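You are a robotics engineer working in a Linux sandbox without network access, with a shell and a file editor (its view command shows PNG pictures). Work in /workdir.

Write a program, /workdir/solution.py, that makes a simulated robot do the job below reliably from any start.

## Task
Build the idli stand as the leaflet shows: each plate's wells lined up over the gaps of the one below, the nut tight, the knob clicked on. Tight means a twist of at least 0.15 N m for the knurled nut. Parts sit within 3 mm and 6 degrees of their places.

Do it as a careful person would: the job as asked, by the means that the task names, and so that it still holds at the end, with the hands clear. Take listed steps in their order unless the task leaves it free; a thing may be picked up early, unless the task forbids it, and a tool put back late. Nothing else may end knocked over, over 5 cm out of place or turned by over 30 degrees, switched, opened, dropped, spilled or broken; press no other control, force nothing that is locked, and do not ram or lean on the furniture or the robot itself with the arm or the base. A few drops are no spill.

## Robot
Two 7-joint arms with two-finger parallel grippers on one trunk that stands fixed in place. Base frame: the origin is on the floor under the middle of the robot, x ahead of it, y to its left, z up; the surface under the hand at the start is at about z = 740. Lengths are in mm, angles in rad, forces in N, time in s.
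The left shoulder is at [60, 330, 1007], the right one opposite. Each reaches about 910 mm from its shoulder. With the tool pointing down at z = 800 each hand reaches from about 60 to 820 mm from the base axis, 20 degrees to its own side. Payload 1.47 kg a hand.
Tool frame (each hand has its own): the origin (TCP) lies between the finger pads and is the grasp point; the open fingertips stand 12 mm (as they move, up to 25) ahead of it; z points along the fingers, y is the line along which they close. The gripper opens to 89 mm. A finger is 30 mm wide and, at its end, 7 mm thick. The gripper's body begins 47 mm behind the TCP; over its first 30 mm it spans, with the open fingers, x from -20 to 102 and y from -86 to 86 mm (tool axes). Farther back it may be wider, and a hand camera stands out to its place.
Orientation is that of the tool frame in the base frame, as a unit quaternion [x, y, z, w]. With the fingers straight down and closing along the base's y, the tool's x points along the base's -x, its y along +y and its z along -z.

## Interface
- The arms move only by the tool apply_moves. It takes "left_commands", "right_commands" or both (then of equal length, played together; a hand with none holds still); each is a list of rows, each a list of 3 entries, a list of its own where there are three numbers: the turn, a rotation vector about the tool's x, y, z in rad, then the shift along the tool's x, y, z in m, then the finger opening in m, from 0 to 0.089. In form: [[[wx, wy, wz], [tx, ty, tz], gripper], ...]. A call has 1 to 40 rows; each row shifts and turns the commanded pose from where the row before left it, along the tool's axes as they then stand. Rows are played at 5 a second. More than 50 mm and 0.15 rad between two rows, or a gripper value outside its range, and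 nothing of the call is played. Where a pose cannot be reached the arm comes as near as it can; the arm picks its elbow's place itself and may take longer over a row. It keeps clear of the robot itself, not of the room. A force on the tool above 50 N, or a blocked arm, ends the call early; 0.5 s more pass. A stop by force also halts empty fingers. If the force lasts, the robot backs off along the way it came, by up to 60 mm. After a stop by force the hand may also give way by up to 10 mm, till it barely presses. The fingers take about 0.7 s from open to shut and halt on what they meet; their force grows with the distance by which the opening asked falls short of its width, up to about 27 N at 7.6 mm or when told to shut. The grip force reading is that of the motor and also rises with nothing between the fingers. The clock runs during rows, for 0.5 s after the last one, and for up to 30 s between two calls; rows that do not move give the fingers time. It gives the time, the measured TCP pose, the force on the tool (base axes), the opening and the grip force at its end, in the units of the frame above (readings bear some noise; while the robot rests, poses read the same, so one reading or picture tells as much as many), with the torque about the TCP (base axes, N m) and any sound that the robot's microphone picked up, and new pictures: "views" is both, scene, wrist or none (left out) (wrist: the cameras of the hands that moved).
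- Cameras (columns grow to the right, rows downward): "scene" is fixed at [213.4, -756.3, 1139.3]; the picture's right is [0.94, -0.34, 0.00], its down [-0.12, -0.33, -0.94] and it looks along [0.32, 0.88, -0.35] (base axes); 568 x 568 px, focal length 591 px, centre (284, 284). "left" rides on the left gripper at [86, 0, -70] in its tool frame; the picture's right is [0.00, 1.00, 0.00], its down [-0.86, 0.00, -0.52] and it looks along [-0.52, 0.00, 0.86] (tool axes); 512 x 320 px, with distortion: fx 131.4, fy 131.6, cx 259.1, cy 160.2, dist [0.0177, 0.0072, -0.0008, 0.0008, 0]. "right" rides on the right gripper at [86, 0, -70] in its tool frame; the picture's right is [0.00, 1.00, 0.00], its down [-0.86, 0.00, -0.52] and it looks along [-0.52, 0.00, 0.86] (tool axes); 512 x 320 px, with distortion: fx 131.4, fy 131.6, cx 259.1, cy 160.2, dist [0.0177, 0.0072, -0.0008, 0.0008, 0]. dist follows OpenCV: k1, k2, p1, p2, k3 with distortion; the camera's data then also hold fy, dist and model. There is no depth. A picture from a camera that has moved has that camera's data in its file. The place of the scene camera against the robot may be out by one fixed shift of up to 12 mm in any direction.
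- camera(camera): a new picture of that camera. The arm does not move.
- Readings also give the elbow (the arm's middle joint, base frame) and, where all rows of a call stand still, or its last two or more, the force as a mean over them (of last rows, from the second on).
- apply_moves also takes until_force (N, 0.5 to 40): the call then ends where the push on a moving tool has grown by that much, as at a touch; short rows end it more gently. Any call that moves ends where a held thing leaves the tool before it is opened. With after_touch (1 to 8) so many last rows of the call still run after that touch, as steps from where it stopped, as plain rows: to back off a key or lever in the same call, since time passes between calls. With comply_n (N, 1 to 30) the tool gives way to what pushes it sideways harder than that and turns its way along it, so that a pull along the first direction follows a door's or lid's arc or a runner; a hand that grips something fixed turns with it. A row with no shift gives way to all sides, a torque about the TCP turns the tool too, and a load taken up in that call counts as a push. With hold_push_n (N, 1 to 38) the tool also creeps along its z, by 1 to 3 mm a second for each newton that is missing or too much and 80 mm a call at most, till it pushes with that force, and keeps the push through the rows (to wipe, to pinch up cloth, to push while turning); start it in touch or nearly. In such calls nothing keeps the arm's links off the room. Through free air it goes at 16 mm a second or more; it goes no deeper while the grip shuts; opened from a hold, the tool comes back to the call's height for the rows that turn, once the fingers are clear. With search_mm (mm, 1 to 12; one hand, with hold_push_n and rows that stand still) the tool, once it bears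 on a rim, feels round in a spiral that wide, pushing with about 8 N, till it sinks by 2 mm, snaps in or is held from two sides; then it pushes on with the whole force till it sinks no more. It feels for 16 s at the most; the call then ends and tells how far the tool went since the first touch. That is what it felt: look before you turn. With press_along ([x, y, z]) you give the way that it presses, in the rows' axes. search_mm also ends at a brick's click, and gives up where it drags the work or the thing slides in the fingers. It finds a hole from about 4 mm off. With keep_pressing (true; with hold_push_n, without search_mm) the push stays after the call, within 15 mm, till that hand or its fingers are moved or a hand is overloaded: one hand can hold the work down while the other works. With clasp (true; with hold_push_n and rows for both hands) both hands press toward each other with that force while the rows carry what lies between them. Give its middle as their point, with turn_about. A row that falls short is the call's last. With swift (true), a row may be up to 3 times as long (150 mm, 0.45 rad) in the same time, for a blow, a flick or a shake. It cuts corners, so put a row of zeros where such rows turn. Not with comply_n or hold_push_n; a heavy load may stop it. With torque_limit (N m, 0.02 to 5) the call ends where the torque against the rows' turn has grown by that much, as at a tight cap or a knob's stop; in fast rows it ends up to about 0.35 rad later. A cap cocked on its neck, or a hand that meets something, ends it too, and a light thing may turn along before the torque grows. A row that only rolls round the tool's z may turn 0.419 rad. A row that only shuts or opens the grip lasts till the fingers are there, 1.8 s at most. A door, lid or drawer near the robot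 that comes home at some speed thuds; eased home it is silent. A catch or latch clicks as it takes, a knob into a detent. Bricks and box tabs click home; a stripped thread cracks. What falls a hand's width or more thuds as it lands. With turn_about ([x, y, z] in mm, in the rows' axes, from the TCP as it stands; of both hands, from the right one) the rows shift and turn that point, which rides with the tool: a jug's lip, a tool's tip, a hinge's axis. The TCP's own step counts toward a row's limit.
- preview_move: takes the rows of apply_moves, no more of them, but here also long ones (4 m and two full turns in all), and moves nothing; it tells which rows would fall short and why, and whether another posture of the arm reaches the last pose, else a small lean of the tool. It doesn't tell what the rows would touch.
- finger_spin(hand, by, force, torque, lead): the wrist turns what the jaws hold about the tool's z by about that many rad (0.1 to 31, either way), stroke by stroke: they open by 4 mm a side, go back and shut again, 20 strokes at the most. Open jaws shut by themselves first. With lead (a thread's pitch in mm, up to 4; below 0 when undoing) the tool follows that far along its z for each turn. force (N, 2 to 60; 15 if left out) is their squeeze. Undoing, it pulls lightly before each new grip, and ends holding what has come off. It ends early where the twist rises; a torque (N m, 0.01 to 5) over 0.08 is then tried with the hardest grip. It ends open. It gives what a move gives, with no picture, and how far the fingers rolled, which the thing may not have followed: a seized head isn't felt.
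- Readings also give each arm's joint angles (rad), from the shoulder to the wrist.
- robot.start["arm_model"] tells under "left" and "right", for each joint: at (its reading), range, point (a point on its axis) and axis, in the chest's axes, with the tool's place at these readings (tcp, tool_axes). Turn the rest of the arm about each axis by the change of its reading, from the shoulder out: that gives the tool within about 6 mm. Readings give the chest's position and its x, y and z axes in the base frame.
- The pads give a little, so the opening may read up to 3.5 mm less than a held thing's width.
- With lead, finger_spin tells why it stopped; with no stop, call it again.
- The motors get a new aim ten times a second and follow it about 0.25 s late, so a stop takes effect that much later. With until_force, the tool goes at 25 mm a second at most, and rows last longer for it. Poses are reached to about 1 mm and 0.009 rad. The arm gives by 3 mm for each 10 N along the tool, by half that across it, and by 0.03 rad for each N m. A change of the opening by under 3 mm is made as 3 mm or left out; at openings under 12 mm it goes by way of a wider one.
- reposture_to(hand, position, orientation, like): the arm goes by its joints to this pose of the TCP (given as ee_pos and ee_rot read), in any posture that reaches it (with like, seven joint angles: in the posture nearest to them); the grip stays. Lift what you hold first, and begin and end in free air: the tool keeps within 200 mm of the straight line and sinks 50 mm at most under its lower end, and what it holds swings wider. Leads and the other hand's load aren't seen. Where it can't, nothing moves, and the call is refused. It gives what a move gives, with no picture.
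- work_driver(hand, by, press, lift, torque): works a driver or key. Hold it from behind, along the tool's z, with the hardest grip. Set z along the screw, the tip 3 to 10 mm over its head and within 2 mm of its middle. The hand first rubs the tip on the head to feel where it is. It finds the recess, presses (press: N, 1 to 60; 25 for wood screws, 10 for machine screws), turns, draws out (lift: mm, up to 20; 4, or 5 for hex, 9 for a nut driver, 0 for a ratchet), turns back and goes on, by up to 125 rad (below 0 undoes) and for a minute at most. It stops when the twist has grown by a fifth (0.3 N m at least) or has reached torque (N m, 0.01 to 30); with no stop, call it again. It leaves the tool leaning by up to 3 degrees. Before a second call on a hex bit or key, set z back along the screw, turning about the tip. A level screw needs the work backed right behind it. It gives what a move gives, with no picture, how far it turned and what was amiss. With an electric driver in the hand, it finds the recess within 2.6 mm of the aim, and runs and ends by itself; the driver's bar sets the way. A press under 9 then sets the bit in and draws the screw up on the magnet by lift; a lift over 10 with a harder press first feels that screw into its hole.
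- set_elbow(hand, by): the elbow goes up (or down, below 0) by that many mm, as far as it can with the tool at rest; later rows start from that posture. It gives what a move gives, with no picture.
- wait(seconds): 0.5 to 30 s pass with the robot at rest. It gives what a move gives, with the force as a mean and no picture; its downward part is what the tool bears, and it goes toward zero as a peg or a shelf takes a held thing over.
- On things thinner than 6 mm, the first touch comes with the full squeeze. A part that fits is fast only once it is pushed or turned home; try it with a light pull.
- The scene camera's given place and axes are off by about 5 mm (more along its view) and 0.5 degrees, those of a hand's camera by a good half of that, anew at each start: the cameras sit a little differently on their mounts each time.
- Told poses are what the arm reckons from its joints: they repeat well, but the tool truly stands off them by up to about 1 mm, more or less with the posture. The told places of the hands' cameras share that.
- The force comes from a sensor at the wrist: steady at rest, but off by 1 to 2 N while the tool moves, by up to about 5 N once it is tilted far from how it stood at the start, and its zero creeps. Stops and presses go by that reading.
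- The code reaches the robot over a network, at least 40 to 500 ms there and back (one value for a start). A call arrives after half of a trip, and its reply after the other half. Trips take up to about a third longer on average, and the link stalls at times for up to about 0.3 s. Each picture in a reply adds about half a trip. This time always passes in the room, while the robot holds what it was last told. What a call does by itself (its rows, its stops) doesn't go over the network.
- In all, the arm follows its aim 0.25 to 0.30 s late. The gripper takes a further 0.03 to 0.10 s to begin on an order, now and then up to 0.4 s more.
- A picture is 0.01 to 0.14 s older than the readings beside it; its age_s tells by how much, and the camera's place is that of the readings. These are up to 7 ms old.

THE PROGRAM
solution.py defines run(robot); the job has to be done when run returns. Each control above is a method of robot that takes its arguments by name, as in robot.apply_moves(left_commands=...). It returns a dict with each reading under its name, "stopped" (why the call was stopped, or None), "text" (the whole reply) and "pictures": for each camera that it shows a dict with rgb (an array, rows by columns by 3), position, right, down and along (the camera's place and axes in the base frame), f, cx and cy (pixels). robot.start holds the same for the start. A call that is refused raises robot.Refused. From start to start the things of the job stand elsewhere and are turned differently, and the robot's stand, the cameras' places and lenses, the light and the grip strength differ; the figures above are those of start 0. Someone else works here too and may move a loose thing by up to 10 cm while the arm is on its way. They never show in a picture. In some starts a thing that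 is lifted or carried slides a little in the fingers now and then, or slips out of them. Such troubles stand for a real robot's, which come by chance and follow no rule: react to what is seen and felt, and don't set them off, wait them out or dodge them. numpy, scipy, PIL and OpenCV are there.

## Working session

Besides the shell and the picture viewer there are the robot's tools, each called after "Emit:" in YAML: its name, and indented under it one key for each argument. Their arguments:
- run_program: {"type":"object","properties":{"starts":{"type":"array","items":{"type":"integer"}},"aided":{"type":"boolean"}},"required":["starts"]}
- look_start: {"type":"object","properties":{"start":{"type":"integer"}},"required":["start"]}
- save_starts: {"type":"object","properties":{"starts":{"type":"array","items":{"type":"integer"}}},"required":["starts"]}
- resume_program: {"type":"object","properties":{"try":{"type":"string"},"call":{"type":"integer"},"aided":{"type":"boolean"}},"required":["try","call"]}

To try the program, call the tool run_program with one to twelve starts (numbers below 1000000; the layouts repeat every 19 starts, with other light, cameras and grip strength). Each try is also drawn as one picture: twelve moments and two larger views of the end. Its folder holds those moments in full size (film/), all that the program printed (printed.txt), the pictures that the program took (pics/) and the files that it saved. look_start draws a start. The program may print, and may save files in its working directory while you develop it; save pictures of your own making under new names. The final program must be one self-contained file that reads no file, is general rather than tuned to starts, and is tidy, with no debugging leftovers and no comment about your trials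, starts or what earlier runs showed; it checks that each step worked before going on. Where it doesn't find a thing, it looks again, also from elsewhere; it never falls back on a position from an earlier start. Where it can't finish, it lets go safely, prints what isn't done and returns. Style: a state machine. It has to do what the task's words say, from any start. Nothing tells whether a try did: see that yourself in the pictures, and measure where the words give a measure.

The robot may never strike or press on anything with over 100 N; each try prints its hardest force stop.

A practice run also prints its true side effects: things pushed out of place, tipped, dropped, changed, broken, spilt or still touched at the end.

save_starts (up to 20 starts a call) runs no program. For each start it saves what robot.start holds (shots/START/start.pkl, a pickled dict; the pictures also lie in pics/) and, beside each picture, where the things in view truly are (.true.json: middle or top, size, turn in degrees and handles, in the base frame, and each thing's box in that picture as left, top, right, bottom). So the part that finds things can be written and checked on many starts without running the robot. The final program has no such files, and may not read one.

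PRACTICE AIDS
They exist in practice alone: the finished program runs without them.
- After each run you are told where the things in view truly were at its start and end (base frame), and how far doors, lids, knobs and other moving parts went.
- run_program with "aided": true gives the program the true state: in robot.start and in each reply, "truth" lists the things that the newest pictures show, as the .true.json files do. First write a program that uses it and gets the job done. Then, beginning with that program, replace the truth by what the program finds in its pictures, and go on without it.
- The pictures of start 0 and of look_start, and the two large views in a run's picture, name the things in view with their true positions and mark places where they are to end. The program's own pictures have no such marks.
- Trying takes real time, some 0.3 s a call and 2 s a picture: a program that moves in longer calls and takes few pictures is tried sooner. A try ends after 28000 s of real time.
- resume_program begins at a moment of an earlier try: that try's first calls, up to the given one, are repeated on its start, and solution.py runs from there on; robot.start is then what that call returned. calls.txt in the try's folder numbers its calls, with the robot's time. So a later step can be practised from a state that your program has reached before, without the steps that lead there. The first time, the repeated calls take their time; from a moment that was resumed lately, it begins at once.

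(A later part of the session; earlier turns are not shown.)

```bash
cd /workdir/dev; wc -l m*.py d_*.py; cat build.sh; cat m0_head.py m1_arm.py
```

```text
   136 m0_head.py
   116 m1_arm.py
   117 m2_hand.py
   162 m3_find.py
    96 m3_fit.py
   109 m3_shape.py
    64 m3_view.py
   345 m4_plan.py
   475 m5_job.py
     4 m6_run.py
    12 mont.py
     3 d_cam.py
    67 d_job1.py
    66 d_job2.py
    19 d_job3.py
    47 d_job4.py
    13 d_job5.py
    17 d_job6.py
    23 d_log.py
     2 d_model.py
    38 d_run.py
    20 d_util.py
  1951 total
#!/bin/bash
# build.sh dev | final
cd /workdir/dev; M="m0_head.py m1_arm.py m3_view.py m3_fit.py m3_shape.py m3_find.py m2_hand.py m4_plan.py m5_job.py"
if [ "$1" = final ]; then cat $M m6_run.py > ../solution.py; else cat $M d_log.py ${2:-d_run.py} > ../solution.py; fi; python3 -m py_compile ../solution.py
"""Builds the idli stand: five plates and spacers in turn, the hood, the nut and the knob.

The hand cameras survey the table, then measure each part and the rod from close by.  A part
is taken with the fingers leaning, so that the rod passes the palm as the part goes down it.

Lengths are in mm and angles in rad.  A pose is a 4 x 4 matrix in the base frame.  The frame
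of a part has its z along the bore and its origin at the lower mouth of the bore.
"""
from copy import copy
from dataclasses import dataclass, field
from enum import Enum, auto

import cv2
import numpy as np
from scipy import ndimage
from scipy.spatial.transform import Rotation

DEG = np.pi / 180
UP = np.array([0.0, 0.0, 1.0])
SIDES = {"left": 1, "right": -1}

TABLE_Z = 740.0
BOARD_Z = TABLE_Z + 9
BOSS_Z = TABLE_Z + 26
ROD_TOP = TABLE_Z + 184
ROD_RADIUS = 3.9
FOOT_RADIUS = 58.0
LEAFLET_WIDTH, LEAFLET_HEIGHT, LEAFLET_LEAN = 420.0, 265.0, 33 * DEG


class Trouble(Exception):
    """A step did not work."""


# ------------------------------------------------------------------------------------ poses

def turn(axis, angle):
    """Rotation(s) about the x, y or z axis."""
    angle = np.asarray(angle, float)
    i, j = {"x": (1, 2), "y": (2, 0), "z": (0, 1)}[axis]
    out = np.tile(np.eye(4), angle.shape + (1, 1))
    out[..., i, i] = out[..., j, j] = np.cos(angle)
    out[..., j, i] = np.sin(angle)
    out[..., i, j] = -np.sin(angle)
    return out


def shift(x, y, z):
    out = np.eye(4)
    out[:3, 3] = x, y, z
    return out


def twist(step):
    """The pose for a shift (three numbers) and a rotation vector (three more)."""
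    out = shift(*step[:3])
    out[:3, :3] = Rotation.from_rotvec(step[3:]).as_matrix()
    return out


def apply(pose, points):
    return np.asarray(points) @ np.swapaxes(pose[..., :3, :3], -1, -2) + pose[..., None, :3, 3]


def placed(pose, position):
    out = pose.copy()
    out[:3, 3] = position
    return out


def moved(pose, offset):
    return placed(pose, pose[:3, 3] + offset)


def unit(vectors):
    return vectors / np.maximum(np.linalg.norm(vectors, axis=-1, keepdims=True), 1e-9)


def heading(angle):
    return np.array([np.cos(angle), np.sin(angle), 0.0])


def bearing(vector):
    return np.arctan2(vector[1], vector[0])


def wrap(angle, period=2 * np.pi):
    return (angle + period / 2) % period - period / 2


def tilt_of(pose):
    return np.arccos(np.clip(pose[2, 2], -1, 1))


def swing(start, end):
    """The least rotation that takes one direction into another."""
    axis = np.cross(start, end)
    return twist(np.r_[0, 0, 0, unit(axis) * np.arctan2(np.linalg.norm(axis), np.dot(start, end))])


def levelled(pose):
    return placed(swing(pose[:3, 2], UP) @ pose, pose[:3, 3])


def yaw_of(pose):
    return bearing(levelled(pose)[:3, 0])


def apart(one, other):
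    """The distance and the angle between two poses."""
    change = np.linalg.inv(one) @ other
    return np.linalg.norm(change[:3, 3]), Rotation.from_matrix(change[:3, :3]).magnitude()


def blend(start, end, count):
    """So many even steps from one pose to another, the first pose left out."""
    share = np.arange(1, count + 1)[:, None] / count
    spin = Rotation.from_matrix(start[:3, :3].T @ end[:3, :3]).as_rotvec()
    out = np.tile(np.eye(4), (count, 1, 1))
    out[:, :3, :3] = start[:3, :3] @ Rotation.from_rotvec(share * spin).as_matrix()
    out[:, :3, 3] = start[:3, 3] + share * (end[:3, 3] - start[:3, 3])
    return out


def hand_pose(facing, lean):
    """Fingers down, the camera behind them, their tips swung forward by lean."""
    return turn("z", facing) @ turn("y", np.pi - lean)


def facing_of(tool):
    return bearing(tool[:3, 1]) - np.pi / 2


def ring(radius, z, count):
    angle = np.arange(count) * 2 * np.pi / count
    return np.stack([radius * np.cos(angle), radius * np.sin(angle), np.full(count, z)], -1)


# ------------------------------------------------------------------------------------- arms

UPPER_ARM = np.array([52.5, 0.0, 293.0])
FOREARM = np.array([-77.5, 0.0, 342.5])
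WRIST_OFFSET = np.array([-76.0, 0.0, 97.0])
FLANGE_TO_TOOL = shift(0, 0, 149.8) @ turn("z", np.pi)
STRAIGHT_ELBOW = np.arctan2(UPPER_ARM[0], UPPER_ARM[2]) - np.arctan2(FOREARM[0], FOREARM[2])
FINGER_HALF_WIDTH = 15.0


def finger_reach(opening):
    """How far the fingertips stand ahead of the tool's origin."""
    return np.interp(opening, (20, 30, 40, 60, 89), (25.5, 25.2, 24.3, 21.3, 12.6))


def gripper_balls(opening):
    """Balls (x, y, z, radius) that fill out the gripper, in its own axes."""
    tip, side = finger_reach(opening), opening / 2
    balls = []
    for sign in (-1, 1):
        for x in (-11.5, 0, 11.5):
            balls += [(x, sign * (side + 3.5), tip - z, 3.5) for z in (3.5, 12)]
        balls += [(x, sign * (side + 7), tip - z, 8) for x in (-8, 8) for z in (24, 42)]
        balls += [(0, sign * (side + 38), -52, 13), (0, sign * 28, -70, 26), (0, sign * 18, -115, 36)]
    balls += [(-42, 0, -102, 19), (-42, 0, -120, 19), (88, 0, -84, 20), (60, 0, -115, 14), (0, 0, -170, 48)]
    return np.array(balls, float)


class Kinematics:
    """The model of one arm, for many postures at a time."""

    def __init__(self, start, side):
        model = start["arm_model"][side]
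        self.shoulder = np.add(start["chest position"], model["point"][0])
        self.roll = np.sign(model["axis"][0][2])
        self.limits = np.array(model["range"])
        self.limits[3] = STRAIGHT_ELBOW + 0.1, self.limits[3, 1] - 0.1

    def frames(self, q):
        """The frames of the seven joints, and the tool's pose."""
        pose, joints = shift(*self.shoulder), []
        for i, link in enumerate((None, None, None, UPPER_ARM, FOREARM, None, WRIST_OFFSET)):
            if link is not None:
                pose = pose @ shift(*link)
            pose = pose @ (turn("y", q[..., i]) if i % 2 else turn("z", self.roll * q[..., i]))
            joints.append(pose)
        return np.stack(joints, -3), pose @ FLANGE_TO_TOOL

    def jacobian(self, joints, tool):
        axes = np.where(np.arange(7)[:, None] % 2, joints[..., :3, 1], self.roll * joints[..., :3, 2])
        levers = (tool[..., None, :3, 3] - joints[..., :3, 3]) / 500
        return np.swapaxes(np.concatenate([np.cross(axes, levers), axes], -1), -1, -2)

    def postures(self, tool, count):
        """The easiest few postures that reach a pose."""
        q7 = np.tile(np.linspace(-2.9, 2.9, 59), 2)
        hand = tool @ np.linalg.inv(FLANGE_TO_TOOL) @ turn("z", -self.roll * q7) @ shift(*-WRIST_OFFSET)
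        span = hand[:, :3, 3] - self.shoulder
        upper, fore = np.linalg.norm(UPPER_ARM), np.linalg.norm(FOREARM)
        with np.errstate(invalid="ignore", divide="ignore"):
            bend = np.arccos(((span ** 2).sum(1) - upper ** 2 - fore ** 2) / (2 * upper * fore))
            q4 = bend + STRAIGHT_ELBOW
            local = unit(UPPER_ARM @ turn("y", q4)[:, :3, :3] + FOREARM)
            seen = np.einsum("nji,nj->ni", hand[:, :3, :3], unit(span))
            spread = np.arccos(local[:, 2] / np.hypot(seen[:, 0], seen[:, 2]))
        q6 = wrap(np.repeat([1, -1], len(q7) // 2) * spread - np.arctan2(seen[:, 0], seen[:, 2]))
        before = hand @ turn("y", -q6)
        seen = np.einsum("nji,nj->ni", before[:, :3, :3], span)
        q5 = wrap(np.arctan2(local[:, 1], local[:, 0]) - np.arctan2(seen[:, 1], seen[:, 0]))
        top = before @ turn("z", -q5) @ turn("y", -q4)
        q1, q3 = np.arctan2(top[:, 1, 2], top[:, 0, 2]), np.arctan2(top[:, 2, 1], -top[:, 2, 0])
        q2 = np.arccos(np.clip(top[:, 2, 2], -1, 1))
        flip = np.abs(q1) + np.abs(q3) > np.pi
        q = np.stack([self.roll * wrap(q1 + np.pi * flip), np.where(flip, -q2, q2),
                      self.roll * wrap(q3 + np.pi * flip), q4, self.roll * q5, q6, q7], -1)
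        q = q[np.isfinite(q).all(1)]
        strain, best = self.strain(q), []
        for i in np.argsort(strain):
            if strain[i] < 1 and len(best) < count and all(np.abs(q[i] - b).max() > 0.4 for b in best):
                best.append(q[i])
        return best

    def follow(self, q, paths):
        """The postures along tool paths when the joints move least, and each path's worst miss."""
        track, miss = [], np.zeros(len(q))
        for goal in np.swapaxes(paths, 0, 1):
            for _ in range(3):
                joints, tool = self.frames(q)
                spin = np.cross(tool[:, :3, :3], goal[:, :3, :3], axis=1).sum(2) / 2
                error = np.hstack([(goal[:, :3, 3] - tool[:, :3, 3]) / 500, spin])
                jac = self.jacobian(joints, tool)
                pull = np.linalg.solve(jac @ np.swapaxes(jac, 1, 2) + 1e-4 * np.eye(6), error[..., None])
                q = np.clip(q + (jac * pull).sum(1), *self.limits.T)
            track.append(q)
            miss = np.maximum(miss, np.linalg.norm(error, axis=1))
        return np.stack(track, 1), miss

    def strain(self, q):
        """About 0 in an easy posture; 1 at a joint's end, a singularity or a low elbow."""
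        joints, tool = self.frames(q)
        margin = np.minimum(q - self.limits[:, 0], self.limits[:, 1] - q).min(-1)
        jac = self.jacobian(joints, tool)
        weakest = np.sqrt(np.abs(np.linalg.eigvalsh(jac @ np.swapaxes(jac, -1, -2))[..., 0]))
        span = unit(joints[..., 4, :3, 3] - self.shoulder)
        upright = (unit(np.cross(span, joints[..., 3, :3, 3] - self.shoulder)) * unit(np.cross(span, UP))).sum(-1)
        return (np.maximum(0, (0.5 - margin) / 0.46) ** 2 + np.maximum(0, (0.2 - weakest) / 0.17) ** 2
                + 0.8 * (1 - upright))

    def link_balls(self, q):
        """The middles of balls of radius 65 that fill out the forearm and the wrist."""
        joints, _ = self.frames(q)
        elbow, wrist, flange = (joints[..., i, :3, 3] for i in (3, 4, 6))
        return np.stack([elbow, flange, (wrist + flange) / 2]
                        + [wrist + share * (elbow - wrist) for share in (0, 0.2, 0.4, 0.7)], -2)
```

```bash
cd /workdir/dev; cat m2_hand.py m4_plan.py
```

```text
class Arm:
    """One arm of the robot: its moves and its newest readings."""

    def __init__(self, robot, side):
        self.robot, self.side = robot, side
        self.model = Kinematics(robot.start, side)
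        self.reply = robot.start
        self.aim = self.pose
        self.gap = 89.0
        self.mount = MOUNT
        self.parked = False
        self.rod_offset = -0.5      # how far beyond the place where its camera sees it the rod is met

    def read(self, name):
        return np.array(self.reply[f"{self.side}_{name}"], float)

    @property
    def pose(self):
        out = shift(*self.read("ee_pos"))
        out[:3, :3] = Rotation.from_quat(self.read("ee_rot")).as_matrix()
        return out

    @property
    def joints(self):
        return self.read("joint angles")

    @property
    def opening(self):
        return float(self.read("opening"))

    def holds(self, kind):
        return self.gap == 0 and -5 < self.opening - kind.width < 3

    def view(self):
        picture = self.reply["pictures"][self.side]
        axes = np.transpose([picture[axis] for axis in ("right", "down", "along")])
        camera = np.eye(4)
        camera[:3, :3] = Rotation.from_matrix(axes).as_matrix()
        return View(picture, placed(camera @ np.linalg.inv(MOUNT), self.read("ee_pos")), self.mount, self.opening)

    def play(self, poses, **options):
        """Sends the tool through these poses, one row each; tells whether nothing stopped it."""
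        poses = list(poses)
        while poses:
            batch, poses = poses[:40], poses[40:]
            steps = np.linalg.inv([self.aim] + batch[:-1]) @ batch
            rows = [[Rotation.from_matrix(step[:3, :3]).as_rotvec().tolist(), (step[:3, 3] / 1000).tolist(),
                     self.gap / 1000] for step in steps]
            extra = {key: value for key, value in options.items() if key != "views" or not poses}
            self.reply = self.robot.apply_moves(**{f"{self.side}_commands": rows}, **extra)
            self.aim = self.pose if self.reply["stopped"] else batch[-1]
            if self.reply["stopped"]:
                return False
        return True

    def steps(self, keys, stride):
        poses, last = [], self.aim
        for key in keys:
            distance, angle = apart(last, key)
            poses += list(blend(last, key, int(max(distance / stride, angle / 0.11)) + 1))
            last = key
        return poses

    def move(self, *keys, stride=25.0, **options):
        """A move through free air."""
        for _ in range(2):
            poses = self.steps(keys, stride)
            if not self.play(poses + [poses[-1]] * 2, **options):
                raise Trouble(f"the {self.side} arm was stopped: {self.reply['stopped']}")
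            distance, angle = apart(self.pose, self.aim)
            if distance < 3 and angle < 0.025:
                return
            self.aim, keys = self.pose, keys[-1:]
        raise Trouble(f"the {self.side} arm fell short")

    def look(self, *keys, stride=25.0):
        self.move(*(keys or [self.aim]), stride=stride, views="wrist")
        if self.side not in self.reply["pictures"]:
            self.reply["pictures"] = self.robot.camera(camera=self.side)["pictures"]
        return self.view()

    def home_in(self, goal):
        """Comes down to a pose in three steps, making up for the arm's sideways error after each."""
        error = np.zeros(3)
        for height, stride, gain in ((6, 10, 1.0), (3, 2, 1.0), (0, 2, 0.5)):
            self.move(moved(goal, height * UP - error), stride=stride)
            error += gain * (self.pose - goal)[:3, 3] * [1, 1, 0]
        return moved(goal, -error)

    def feel(self, goal, force, stride):
        """A slow move that ends at a touch; tells whether there was one."""
        return not self.play(self.steps([goal], stride), until_force=force)

    def grip(self, gap):
        self.gap = gap
        self.play([self.aim] * 2)

    def spin(self, **options):
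        self.reply = self.robot.finger_spin(hand=self.side, **options)
        self.aim, self.gap = self.pose, self.opening

    def reposture(self, q):
        """Goes to a posture along the straight line between the joint angles."""
        start = self.joints
        pieces = int(np.abs(q - start).max() / 1.0) + 1
        for share in np.arange(1, pieces + 1) / pieces:
            like = start + share * (q - start)
            pose = self.model.frames(like)[1]
            self.reply = self.robot.reposture_to(
                hand=self.side, position=pose[:3, 3].tolist(),
                orientation=Rotation.from_matrix(pose[:3, :3]).as_quat().tolist(), like=like.tolist())
            self.aim, self.parked = pose, False
            if self.reply["stopped"]:
                self.aim = self.pose
                raise Trouble(f"the {self.side} arm was stopped: {self.reply['stopped']}")


# ------------------------------------------------------------------------------------- world

class World:
    """What is known of the table."""

    def __init__(self):
        self.parts = []             # the loose ones
        self.stack = []             # the kinds that are on the rod
        self.spots = []             # flat places that discs have left
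        self.stand = None           # its frame at z = 0, turned as the top plate is
        self.leaflet = self.ground = None
        self.nut_tight = False

    @property
    def seat_z(self):
        return BOSS_Z + sum(kind.length for kind in self.stack)

    def rest_z(self, kind):
        """Where the next part comes to rest on the rod."""
        return {NUT: THREAD_START_Z, KNOB: KNOB_REST_Z}.get(kind, self.seat_z)

    def stand_shape(self):
        """The rod and what lies on it from the top disc up, with the origin at seat_z."""
        shape, z = Shape(), 0.0
        for kind in reversed(self.stack):
            z -= kind.length
            loose = kind is KNOB or kind is NUT and not self.nut_tight
            shape += kind.shape.raised(self.rest_z(kind) - self.seat_z if loose else z)
            if kind.hang:
                break
        if KNOB not in self.stack:
            shape += Shape(((ROD_RADIUS, 0.0, ROD_TOP - 2 - self.seat_z),))
        return shape if self.stack else shape + FOOT.raised(-BOSS_Z)

    @property
    def wells_height(self):
        """The top plate's height above seat_z, or None where no plate shows."""
        if self.stack and HOOD not in self.stack:
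            return -PLATE.length - SPACER.length * (self.stack[-1] is SPACER)
        return None

    def measure_stand(self, guess, views, spread):
        """The stand's frame near a guess, and the share of its outline that the pictures show."""
        shape, pose, wells = self.stand_shape(), guess @ shift(0, 0, self.seat_z), self.wells_height
        pose, shown = fit(shape, pose, views, [spread, spread, 1.5, 0, 0, 0.03 * (wells is not None)])
        if wells is not None:
            pose, shown = fit(shape, best_yaw(pose, views, wells), views, [1.5, 1.5, 1, 0, 0, 0.04])
        return placed(pose, pose[:3, 3] * [1, 1, 0]), shown.mean()

    def find_stand(self, views):
        """The stand's frame in pictures from above, or None."""
        heights = [BOSS_Z + sum(kind.length for kind in self.stack[:i]) - 8 * (top is HOOD)
                   for i, top in enumerate(self.stack) if top.hang]
        z, radius = (heights[-1], PLATE.radius) if heights else (TABLE_Z + 4, FOOT_RADIUS)
        places = [place for place in Ground(views, z).discs(radius, 0.2) if self.clearance(place[None], 40, []) > 0]
        if self.stand is not None:
            places.insert(0, self.stand[:3, 3] + z * UP)
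        rod = Shape(((ROD_RADIUS, self.seat_z, ROD_TOP - 2),)).raised(-ROD_TOP)
        best = 0.3, None
        for place in places[:9]:
            close = near_views(views, place)
            stand, shown = self.measure_stand(shift(*place[:2], 0), close, 3)
            if HOOD not in self.stack:
                shown = min(shown, 0.15 + support(rod, stand @ shift(0, 0, ROD_TOP), close).mean())
            best = max(best, (shown, stand), key=lambda found: found[0])
        return best[1]

    def update(self, views):
        """Takes in pictures from above."""
        leaflet = find_leaflet(views)
        self.leaflet = self.leaflet if leaflet is None else leaflet
        self.stand = self.find_stand(views)
        if self.leaflet is not None:
            sheet = [(up * np.tan(LEAFLET_LEAN) - 6, along * (LEAFLET_WIDTH + 20), up)
                     for up in np.linspace(-3, LEAFLET_HEIGHT, 8) for along in np.linspace(-0.5, 0.5, 8)]
            for view in views:
                view.hide(apply(self.leaflet, sheet))
        if self.stand is not None:
            radius, top = (PLATE.radius + 4, self.seat_z - 8) if self.stack else (FOOT_RADIUS + 6, TABLE_Z + 10)
            for view in views:
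                view.hide(apply(self.stand, np.vstack([ring(radius, z, 24) for z in (TABLE_Z, top)])))
                view.hide(apply(self.stand, np.vstack([ring(16, z, 8) for z in np.linspace(top, ROD_TOP, 6)])))
        self.ground = Ground(views, BOARD_Z + 8)
        before, self.parts = self.parts, find_parts(self.ground, views, STEPS[len(self.stack):])
        for part in self.parts:
            for old in before:
                if old.kind is part.kind and np.linalg.norm((old.middle - part.middle)[:2]) < 15:
                    part.blocked, part.doubt = old.blocked, max(part.doubt, old.doubt)

    def stand_pillars(self):
        if self.stand is None:
            return [(550, 100, 300, ROD_TOP + 20)]
        x, y = self.stand[:2, 3]
        disc_z = self.seat_z - sum(kind.length for kind in self.stack[-1:]) + 1
        top = (KNOB.radius, ROD_TOP + 20) if KNOB in self.stack else (ROD_RADIUS + 1, ROD_TOP)
        if self.stack and self.stack[-1].hang:
            return [(x, y, PLATE.radius + 1, disc_z), (x, y, 10, self.seat_z), (x, y, *top)]
        return [(x, y, PLATE.radius + 1, disc_z - 9), (x, y, 12, self.seat_z), (x, y, *top)]

    def pillars(self, but=None):
        return [pillar for part in self.parts if part is not but for pillar in part.pillars()]

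    def clearance(self, points, radii, pillars):
        """The least gap between balls and the leaflet or the pillars, for each set of balls."""
        gap = np.full(points.shape[:-1], 100.0)
        for x, y, radius, top in pillars:
            gap = np.minimum(gap, np.maximum(np.hypot(points[..., 0] - x, points[..., 1] - y) - radius,
                                             points[..., 2] - top))
        if self.leaflet is not None:
            back, along, up = np.moveaxis(apply(np.linalg.inv(self.leaflet), points), -1, 0)
            gap = np.minimum(gap, np.maximum.reduce([
                up * np.sin(LEAFLET_LEAN) - back * np.cos(LEAFLET_LEAN),
                np.abs(along) - LEAFLET_WIDTH / 2 - 10, up - LEAFLET_HEIGHT]) - 4)
        return (gap - radii).min(-1, initial=100)


# ---------------------------------------------------------------------------------- planning

TRAVEL_Z = 1030.0
HOVER = 62.0                # of a held part above the rod's top
PLAY = 14.0                 # how much wider than a part the fingers open
FACINGS = np.arange(24) * 15 * DEG
LYING = 60 * DEG
TOO_COSTLY = 2.2


def crowding(gap, wanted):
    """0 with the wanted gap to spare, 1 at a touch."""
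    return np.clip(1 - gap / wanted, 0, 3) ** 2


def fingers(kind, lean, depth, lift):
    """The tool in a part's frame, with the far corner of the fingertips so deep beyond its axis."""
    tip_rise = 2 * FINGER_HALF_WIDTH * abs(np.sin(lean))
    rise = np.clip(depth * np.tan(lean), -tip_rise, tip_rise)
    return (shift(depth, 0, kind.grip_z + 0.75 + lift + rise) @ hand_pose(0, lean)
            @ shift(FINGER_HALF_WIDTH, 0, -finger_reach(kind.width)))


def grasps(part, for_rod):
    """Ways to take a part: its frame, the tool in that frame, and a cost."""
    kind, tilt = part.kind, tilt_of(part.pose)
    styles = [(37, 23, 0, 0.0)]
    if tilt > 30 * DEG:
        styles += [(lean, depth, 2.5, 0.2 + abs(lean - 37) / 80)
                   for lean in (30, 37, 45, 53) + (() if for_rod else (70, 90)) for depth in (kind.radius - 2, 15)]
    elif not for_rod:
        styles += [(0, 15, 0, 0.1), (-37, 1, 0, 0.0), (-50, 1, 0, 0.1), (-58, 1, 0, 0.3)]
    elif not kind.hang:
        styles += [(37, 23, 2, 0.1)]
    poses = [part.pose]
    if tilt > LYING and kind in (SPACER, NUT):
        poses.append(part.pose @ about_middle(kind, turn("x", np.pi)))
    for pose in poses:
        downhill = bearing(-pose[2, :3])
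        for facing in FACINGS[:1] if tilt > LYING else FACINGS:
            for lean, depth, lift, cost in styles:
                tool = fingers(kind, lean * DEG, depth, lift)
                if kind is PLATE:
                    yield pose, turn("z", facing) @ tool, cost
                else:
                    yield pose @ turn("z", downhill + facing), tool, cost


def sideways(tool):
    return unit(tool[:3, 1] * [1, 1, 0])


def entry_above(pose, shoulder):
    """The pose at travelling height from which the hand comes down."""
    out = (pose[:3, 3] - shoulder) * [1, 1, 0]
    return placed(pose, shoulder * [1, 1, 0] + TRAVEL_Z * UP + out * np.clip(600 / np.linalg.norm(out), 0.75, 1))


def looks_before(grasp, skew):
    """The poses from which a part is looked at on the way down to it; skew sets the first two aside."""
    return [moved(grasp, across * sideways(grasp) + height * UP)
            for across, height in ((skew + 40, 80), (skew - 40, 80), (0, 30))]


@dataclass
class Goal:
    """Where a part is to be put: on the rod, or with its lowest point on a flat spot."""
    kind: Kind
    position: np.ndarray
    yaws: np.ndarray
    on_rod: bool

    def frames(self, frame):
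        """The poses in which a part, taken in this one, may end."""
        rest = frame if tilt_of(frame) > LYING and not self.on_rod else levelled(frame)
        height = 0.0 if self.on_rod else rest[2, 3] - Part(self.kind, rest).lowest
        return [placed(turn("z", yaw - yaw_of(rest)) @ rest, self.position + height * UP) for yaw in self.yaws]

    def way_down(self, tool, shoulder):
        """The poses that lead to the tool's last one; over the rod, the second and third are looks at it."""
        if not self.on_rod:
            return [entry_above(tool, shoulder), moved(tool, 80 * UP), moved(tool, 20 * UP), tool]
        top, side = moved(tool, (ROD_TOP - self.position[2]) * UP), 40 * sideways(tool)
        eyes = HOVER * UP + 15 * heading(facing_of(tool)) if self.kind.hang else 24 * UP
        return [moved(top, HOVER * UP + side), moved(top, eyes + side), moved(top, eyes - side), top, tool]


@dataclass
class Pick:
    """A plan to take a part."""
    arm: Arm
    part: Part
    hold: np.ndarray        # the part's frame in the tool's axes
    grasp: np.ndarray
    skew: float
    entry: np.ndarray       # the posture at the start of the way down
    goal: Goal
    cost: float


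class Planner:
    """Chooses grasps, postures and paths that stay in reach and clear of things."""

    def __init__(self, world, arms):
        self.world, self.arms = world, arms
        self.columns = [(*arm.model.shoulder[:2], 70, arm.model.shoulder[2] + 60) for arm in arms]

    def room(self, poses, opening, pillars):
        """The gripper's least gap to things in some poses."""
        balls = gripper_balls(opening)
        return self.world.clearance(apply(np.array(poses), balls[:, :3]), balls[:, 3], pillars + self.columns).min()

    def floor_cost(self, tool, opening):
        balls = gripper_balls(opening)
        points = apply(tool, balls[:, :3])
        under = points[:, 2] - balls[:, 3] - self.world.ground.at(self.world.ground.floor, points)
        return crowding(under, np.where(balls[:, 3] < 10, 2, 10)).max()

    def postures(self, arm, path):
        """For the first pose of a path, postures from which the arm can follow it: (cost, posture)."""
        ends = arm.model.postures(path[-1], 3)
        if not ends:
            return []
        back = np.concatenate([blend(a, b, int(apart(a, b)[0] / 90) + 1) for a, b in zip(path[::-1], path[-2::-1])])
        track, miss = arm.model.follow(np.array(ends), np.array([np.vstack([[path[-1]], back])] * len(ends)))
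        strain = arm.model.strain(track)
        links = arm.model.link_balls(track)
        gap = np.minimum(self.world.clearance(links, 65, self.world.stand_pillars()), links[..., 2].min(-1) - 830)
        costs = strain.max(1) + 0.3 * strain.mean(1) + crowding(gap.min(1), 25)
        return [(cost, q) for cost, q, off in zip(costs, track[:, -1], miss) if off < 0.004 and cost < 1.4]

    def placings(self, arm, part, frame, hold, goal, known):
        """Ways to bring a held part down to a goal: (cost, first posture, last pose of the tool)."""
        found = []
        for end in goal.frames(frame):
            tool = end @ np.linalg.inv(hold)
            key = (arm.side, *np.rint(tool[:3, :3] * 50).flat, *np.rint(tool[:3, 3]))
            if key not in known:
                path, opening = goal.way_down(tool, arm.model.shoulder), part.kind.width + PLAY / 2
                cost = (self.floor_cost(tool, opening)
                        + crowding(self.room(path[1:], opening, self.world.pillars(but=part)), 8)
                        + crowding(self.room(path[1:], opening, self.world.stand_pillars()), 2 if goal.on_rod else 15))
                known[key] = [(cost + extra, q, tool) for extra, q in self.postures(arm, path)] if cost < 1 else []
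            found += known[key]
        return found

    def grasp_cost(self, part, grasp, skew):
        """What a grasp costs for coming near the table or the things round the part."""
        opening, loose = part.kind.width + PLAY, self.world.pillars(but=part)
        cost = sum(0.7 * (np.cos(facing_of(grasp) - facing) ** 2 > 0.7) for facing in part.blocked)
        if not part.kind.hang and 0 < tilt_of(part.pose) < 30 * DEG:
            loose.append((*(part.middle - 14 * unit(part.pose[:3, 2] * [1, 1, 0]))[:2], 7, part.lowest + 9))
        path = looks_before(grasp, skew) + [grasp]
        return (cost + self.floor_cost(grasp, opening) + crowding(self.room(path, opening, loose), 5)
                + crowding(self.room(path, opening, self.world.stand_pillars()), 20))

    def pick(self, arm, part, goal, known):
        """The best way for this arm to take a part to a goal, or None."""
        best = None
        for frame, tool, cost in grasps(part, goal.on_rod):
            grasp, hold = frame @ tool, np.linalg.inv(tool)
            cost, skew = min((cost + self.grasp_cost(part, grasp, skew) + abs(skew) / 400, skew) for skew in (0, 40, -40))
            if cost > (best.cost if best else TOO_COSTLY):
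                continue
            looks = looks_before(grasp, skew)
            for extra, entry in self.postures(arm, [entry_above(looks[0], arm.model.shoulder), *looks, grasp]):
                for more, q, _ in self.placings(arm, part, frame, hold, goal, known):
                    total = cost + extra + more + 0.08 * np.abs(q - entry).max()
                    if total < (best.cost if best else TOO_COSTLY):
                        best = Pick(arm, part, hold, grasp, skew, entry, goal, total)
        return best

    def rod_goal(self, kind):
        world = self.world
        yaws = FACINGS
        if kind is PLATE and world.stack:
            yaws = yaw_of(world.stand) + (np.arange(3) + 0.5) * WELL_PITCH
        return Goal(kind, world.stand[:3, 3] + world.rest_z(kind) * UP, yaws, True)

    def spot_goals(self, part):
        """The free spots, those nearest to the robot's middle first."""
        spots = [spot for spot in self.world.spots if self.world.clearance(
            spot[None], part.kind.radius + 2 if part.kind.hang else 40,
            [(x, y, radius, np.inf) for x, y, radius, _ in self.world.pillars(but=part) + self.world.stand_pillars()]) > -6]
        return [Goal(part.kind, spot, FACINGS, False) for spot in sorted(spots, key=lambda spot: np.hypot(*spot[:2]))]

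    def best_pick(self, parts, goal, busy=None):
        """The best way for either arm to take one of these parts to a goal, or None."""
        def price(pick):
            return pick.cost + pick.part.doubt + 0.1 * (pick.arm is not busy) + 0.3 * tilt_of(pick.part.pose)

        best, known = None, {}
        pairs = [(arm, part) for arm in self.arms for part in parts]
        for arm, part in sorted(pairs, key=lambda pair: (pair[0] is not busy, np.linalg.norm(pair[1].middle - pair[0].model.shoulder))):
            if np.linalg.norm(part.middle - arm.model.shoulder) < 950 and (best is None or price(best) > 0.3):
                best = min(filter(None, (best, self.pick(arm, part, goal, known))), key=price, default=None)
        return best

    def choose(self, kind, busy):
        """How to go on with a part of this kind: straight to the rod, or first to a handier spot."""
        parts = [part for part in self.world.parts if part.kind is kind]
        rod = self.rod_goal(kind)
        best = self.best_pick(parts, rod, busy)
        if best and best.cost < 1.2:
            return best
        for part in parts:
            for goal in self.spot_goals(part):
                if np.linalg.norm(goal.position - part.middle) < 30 and tilt_of(part.pose) < LYING:
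                    continue
                first = self.best_pick([part], goal, busy)
                if first and (not best or first.cost + 0.5 < best.cost):
                    return first
        return best

    def routes(self, arm, q, load):
        """Lists of postures that lead to one in free air, the roomiest first; load is a set of balls."""
        model, start = arm.model, arm.joints
        pillars, middle, rated = self.world.pillars() + self.world.stand_pillars(), (start + q) / 2, []
        for via in (middle, middle - [0, 0.25, 0, 0, 0, 0, 0], middle - [0, 0.5, 0, 0.3, 0, 0, 0],
                    np.array([middle[0], -0.4, middle[2], 1.9, 0, 1.5, middle[6]])):
            line = np.vstack([np.linspace(start, via, 14), np.linspace(via, q, 14)])
            tool = model.frames(line)[1]
            gap = min(self.room(tool, arm.opening, pillars), tool[:, 2, 3].min() - 870,
                      self.world.clearance(model.link_balls(line), 65, pillars).min(),
                      self.world.clearance(apply(tool, load[:, :3]), load[:, 3], pillars + self.columns).min())
            rated.append((min(gap, 25), [q] if via is middle else [via, q]))
        return [route for gap, route in sorted(rated, key=lambda pair: -pair[0]) if gap > 0]
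```

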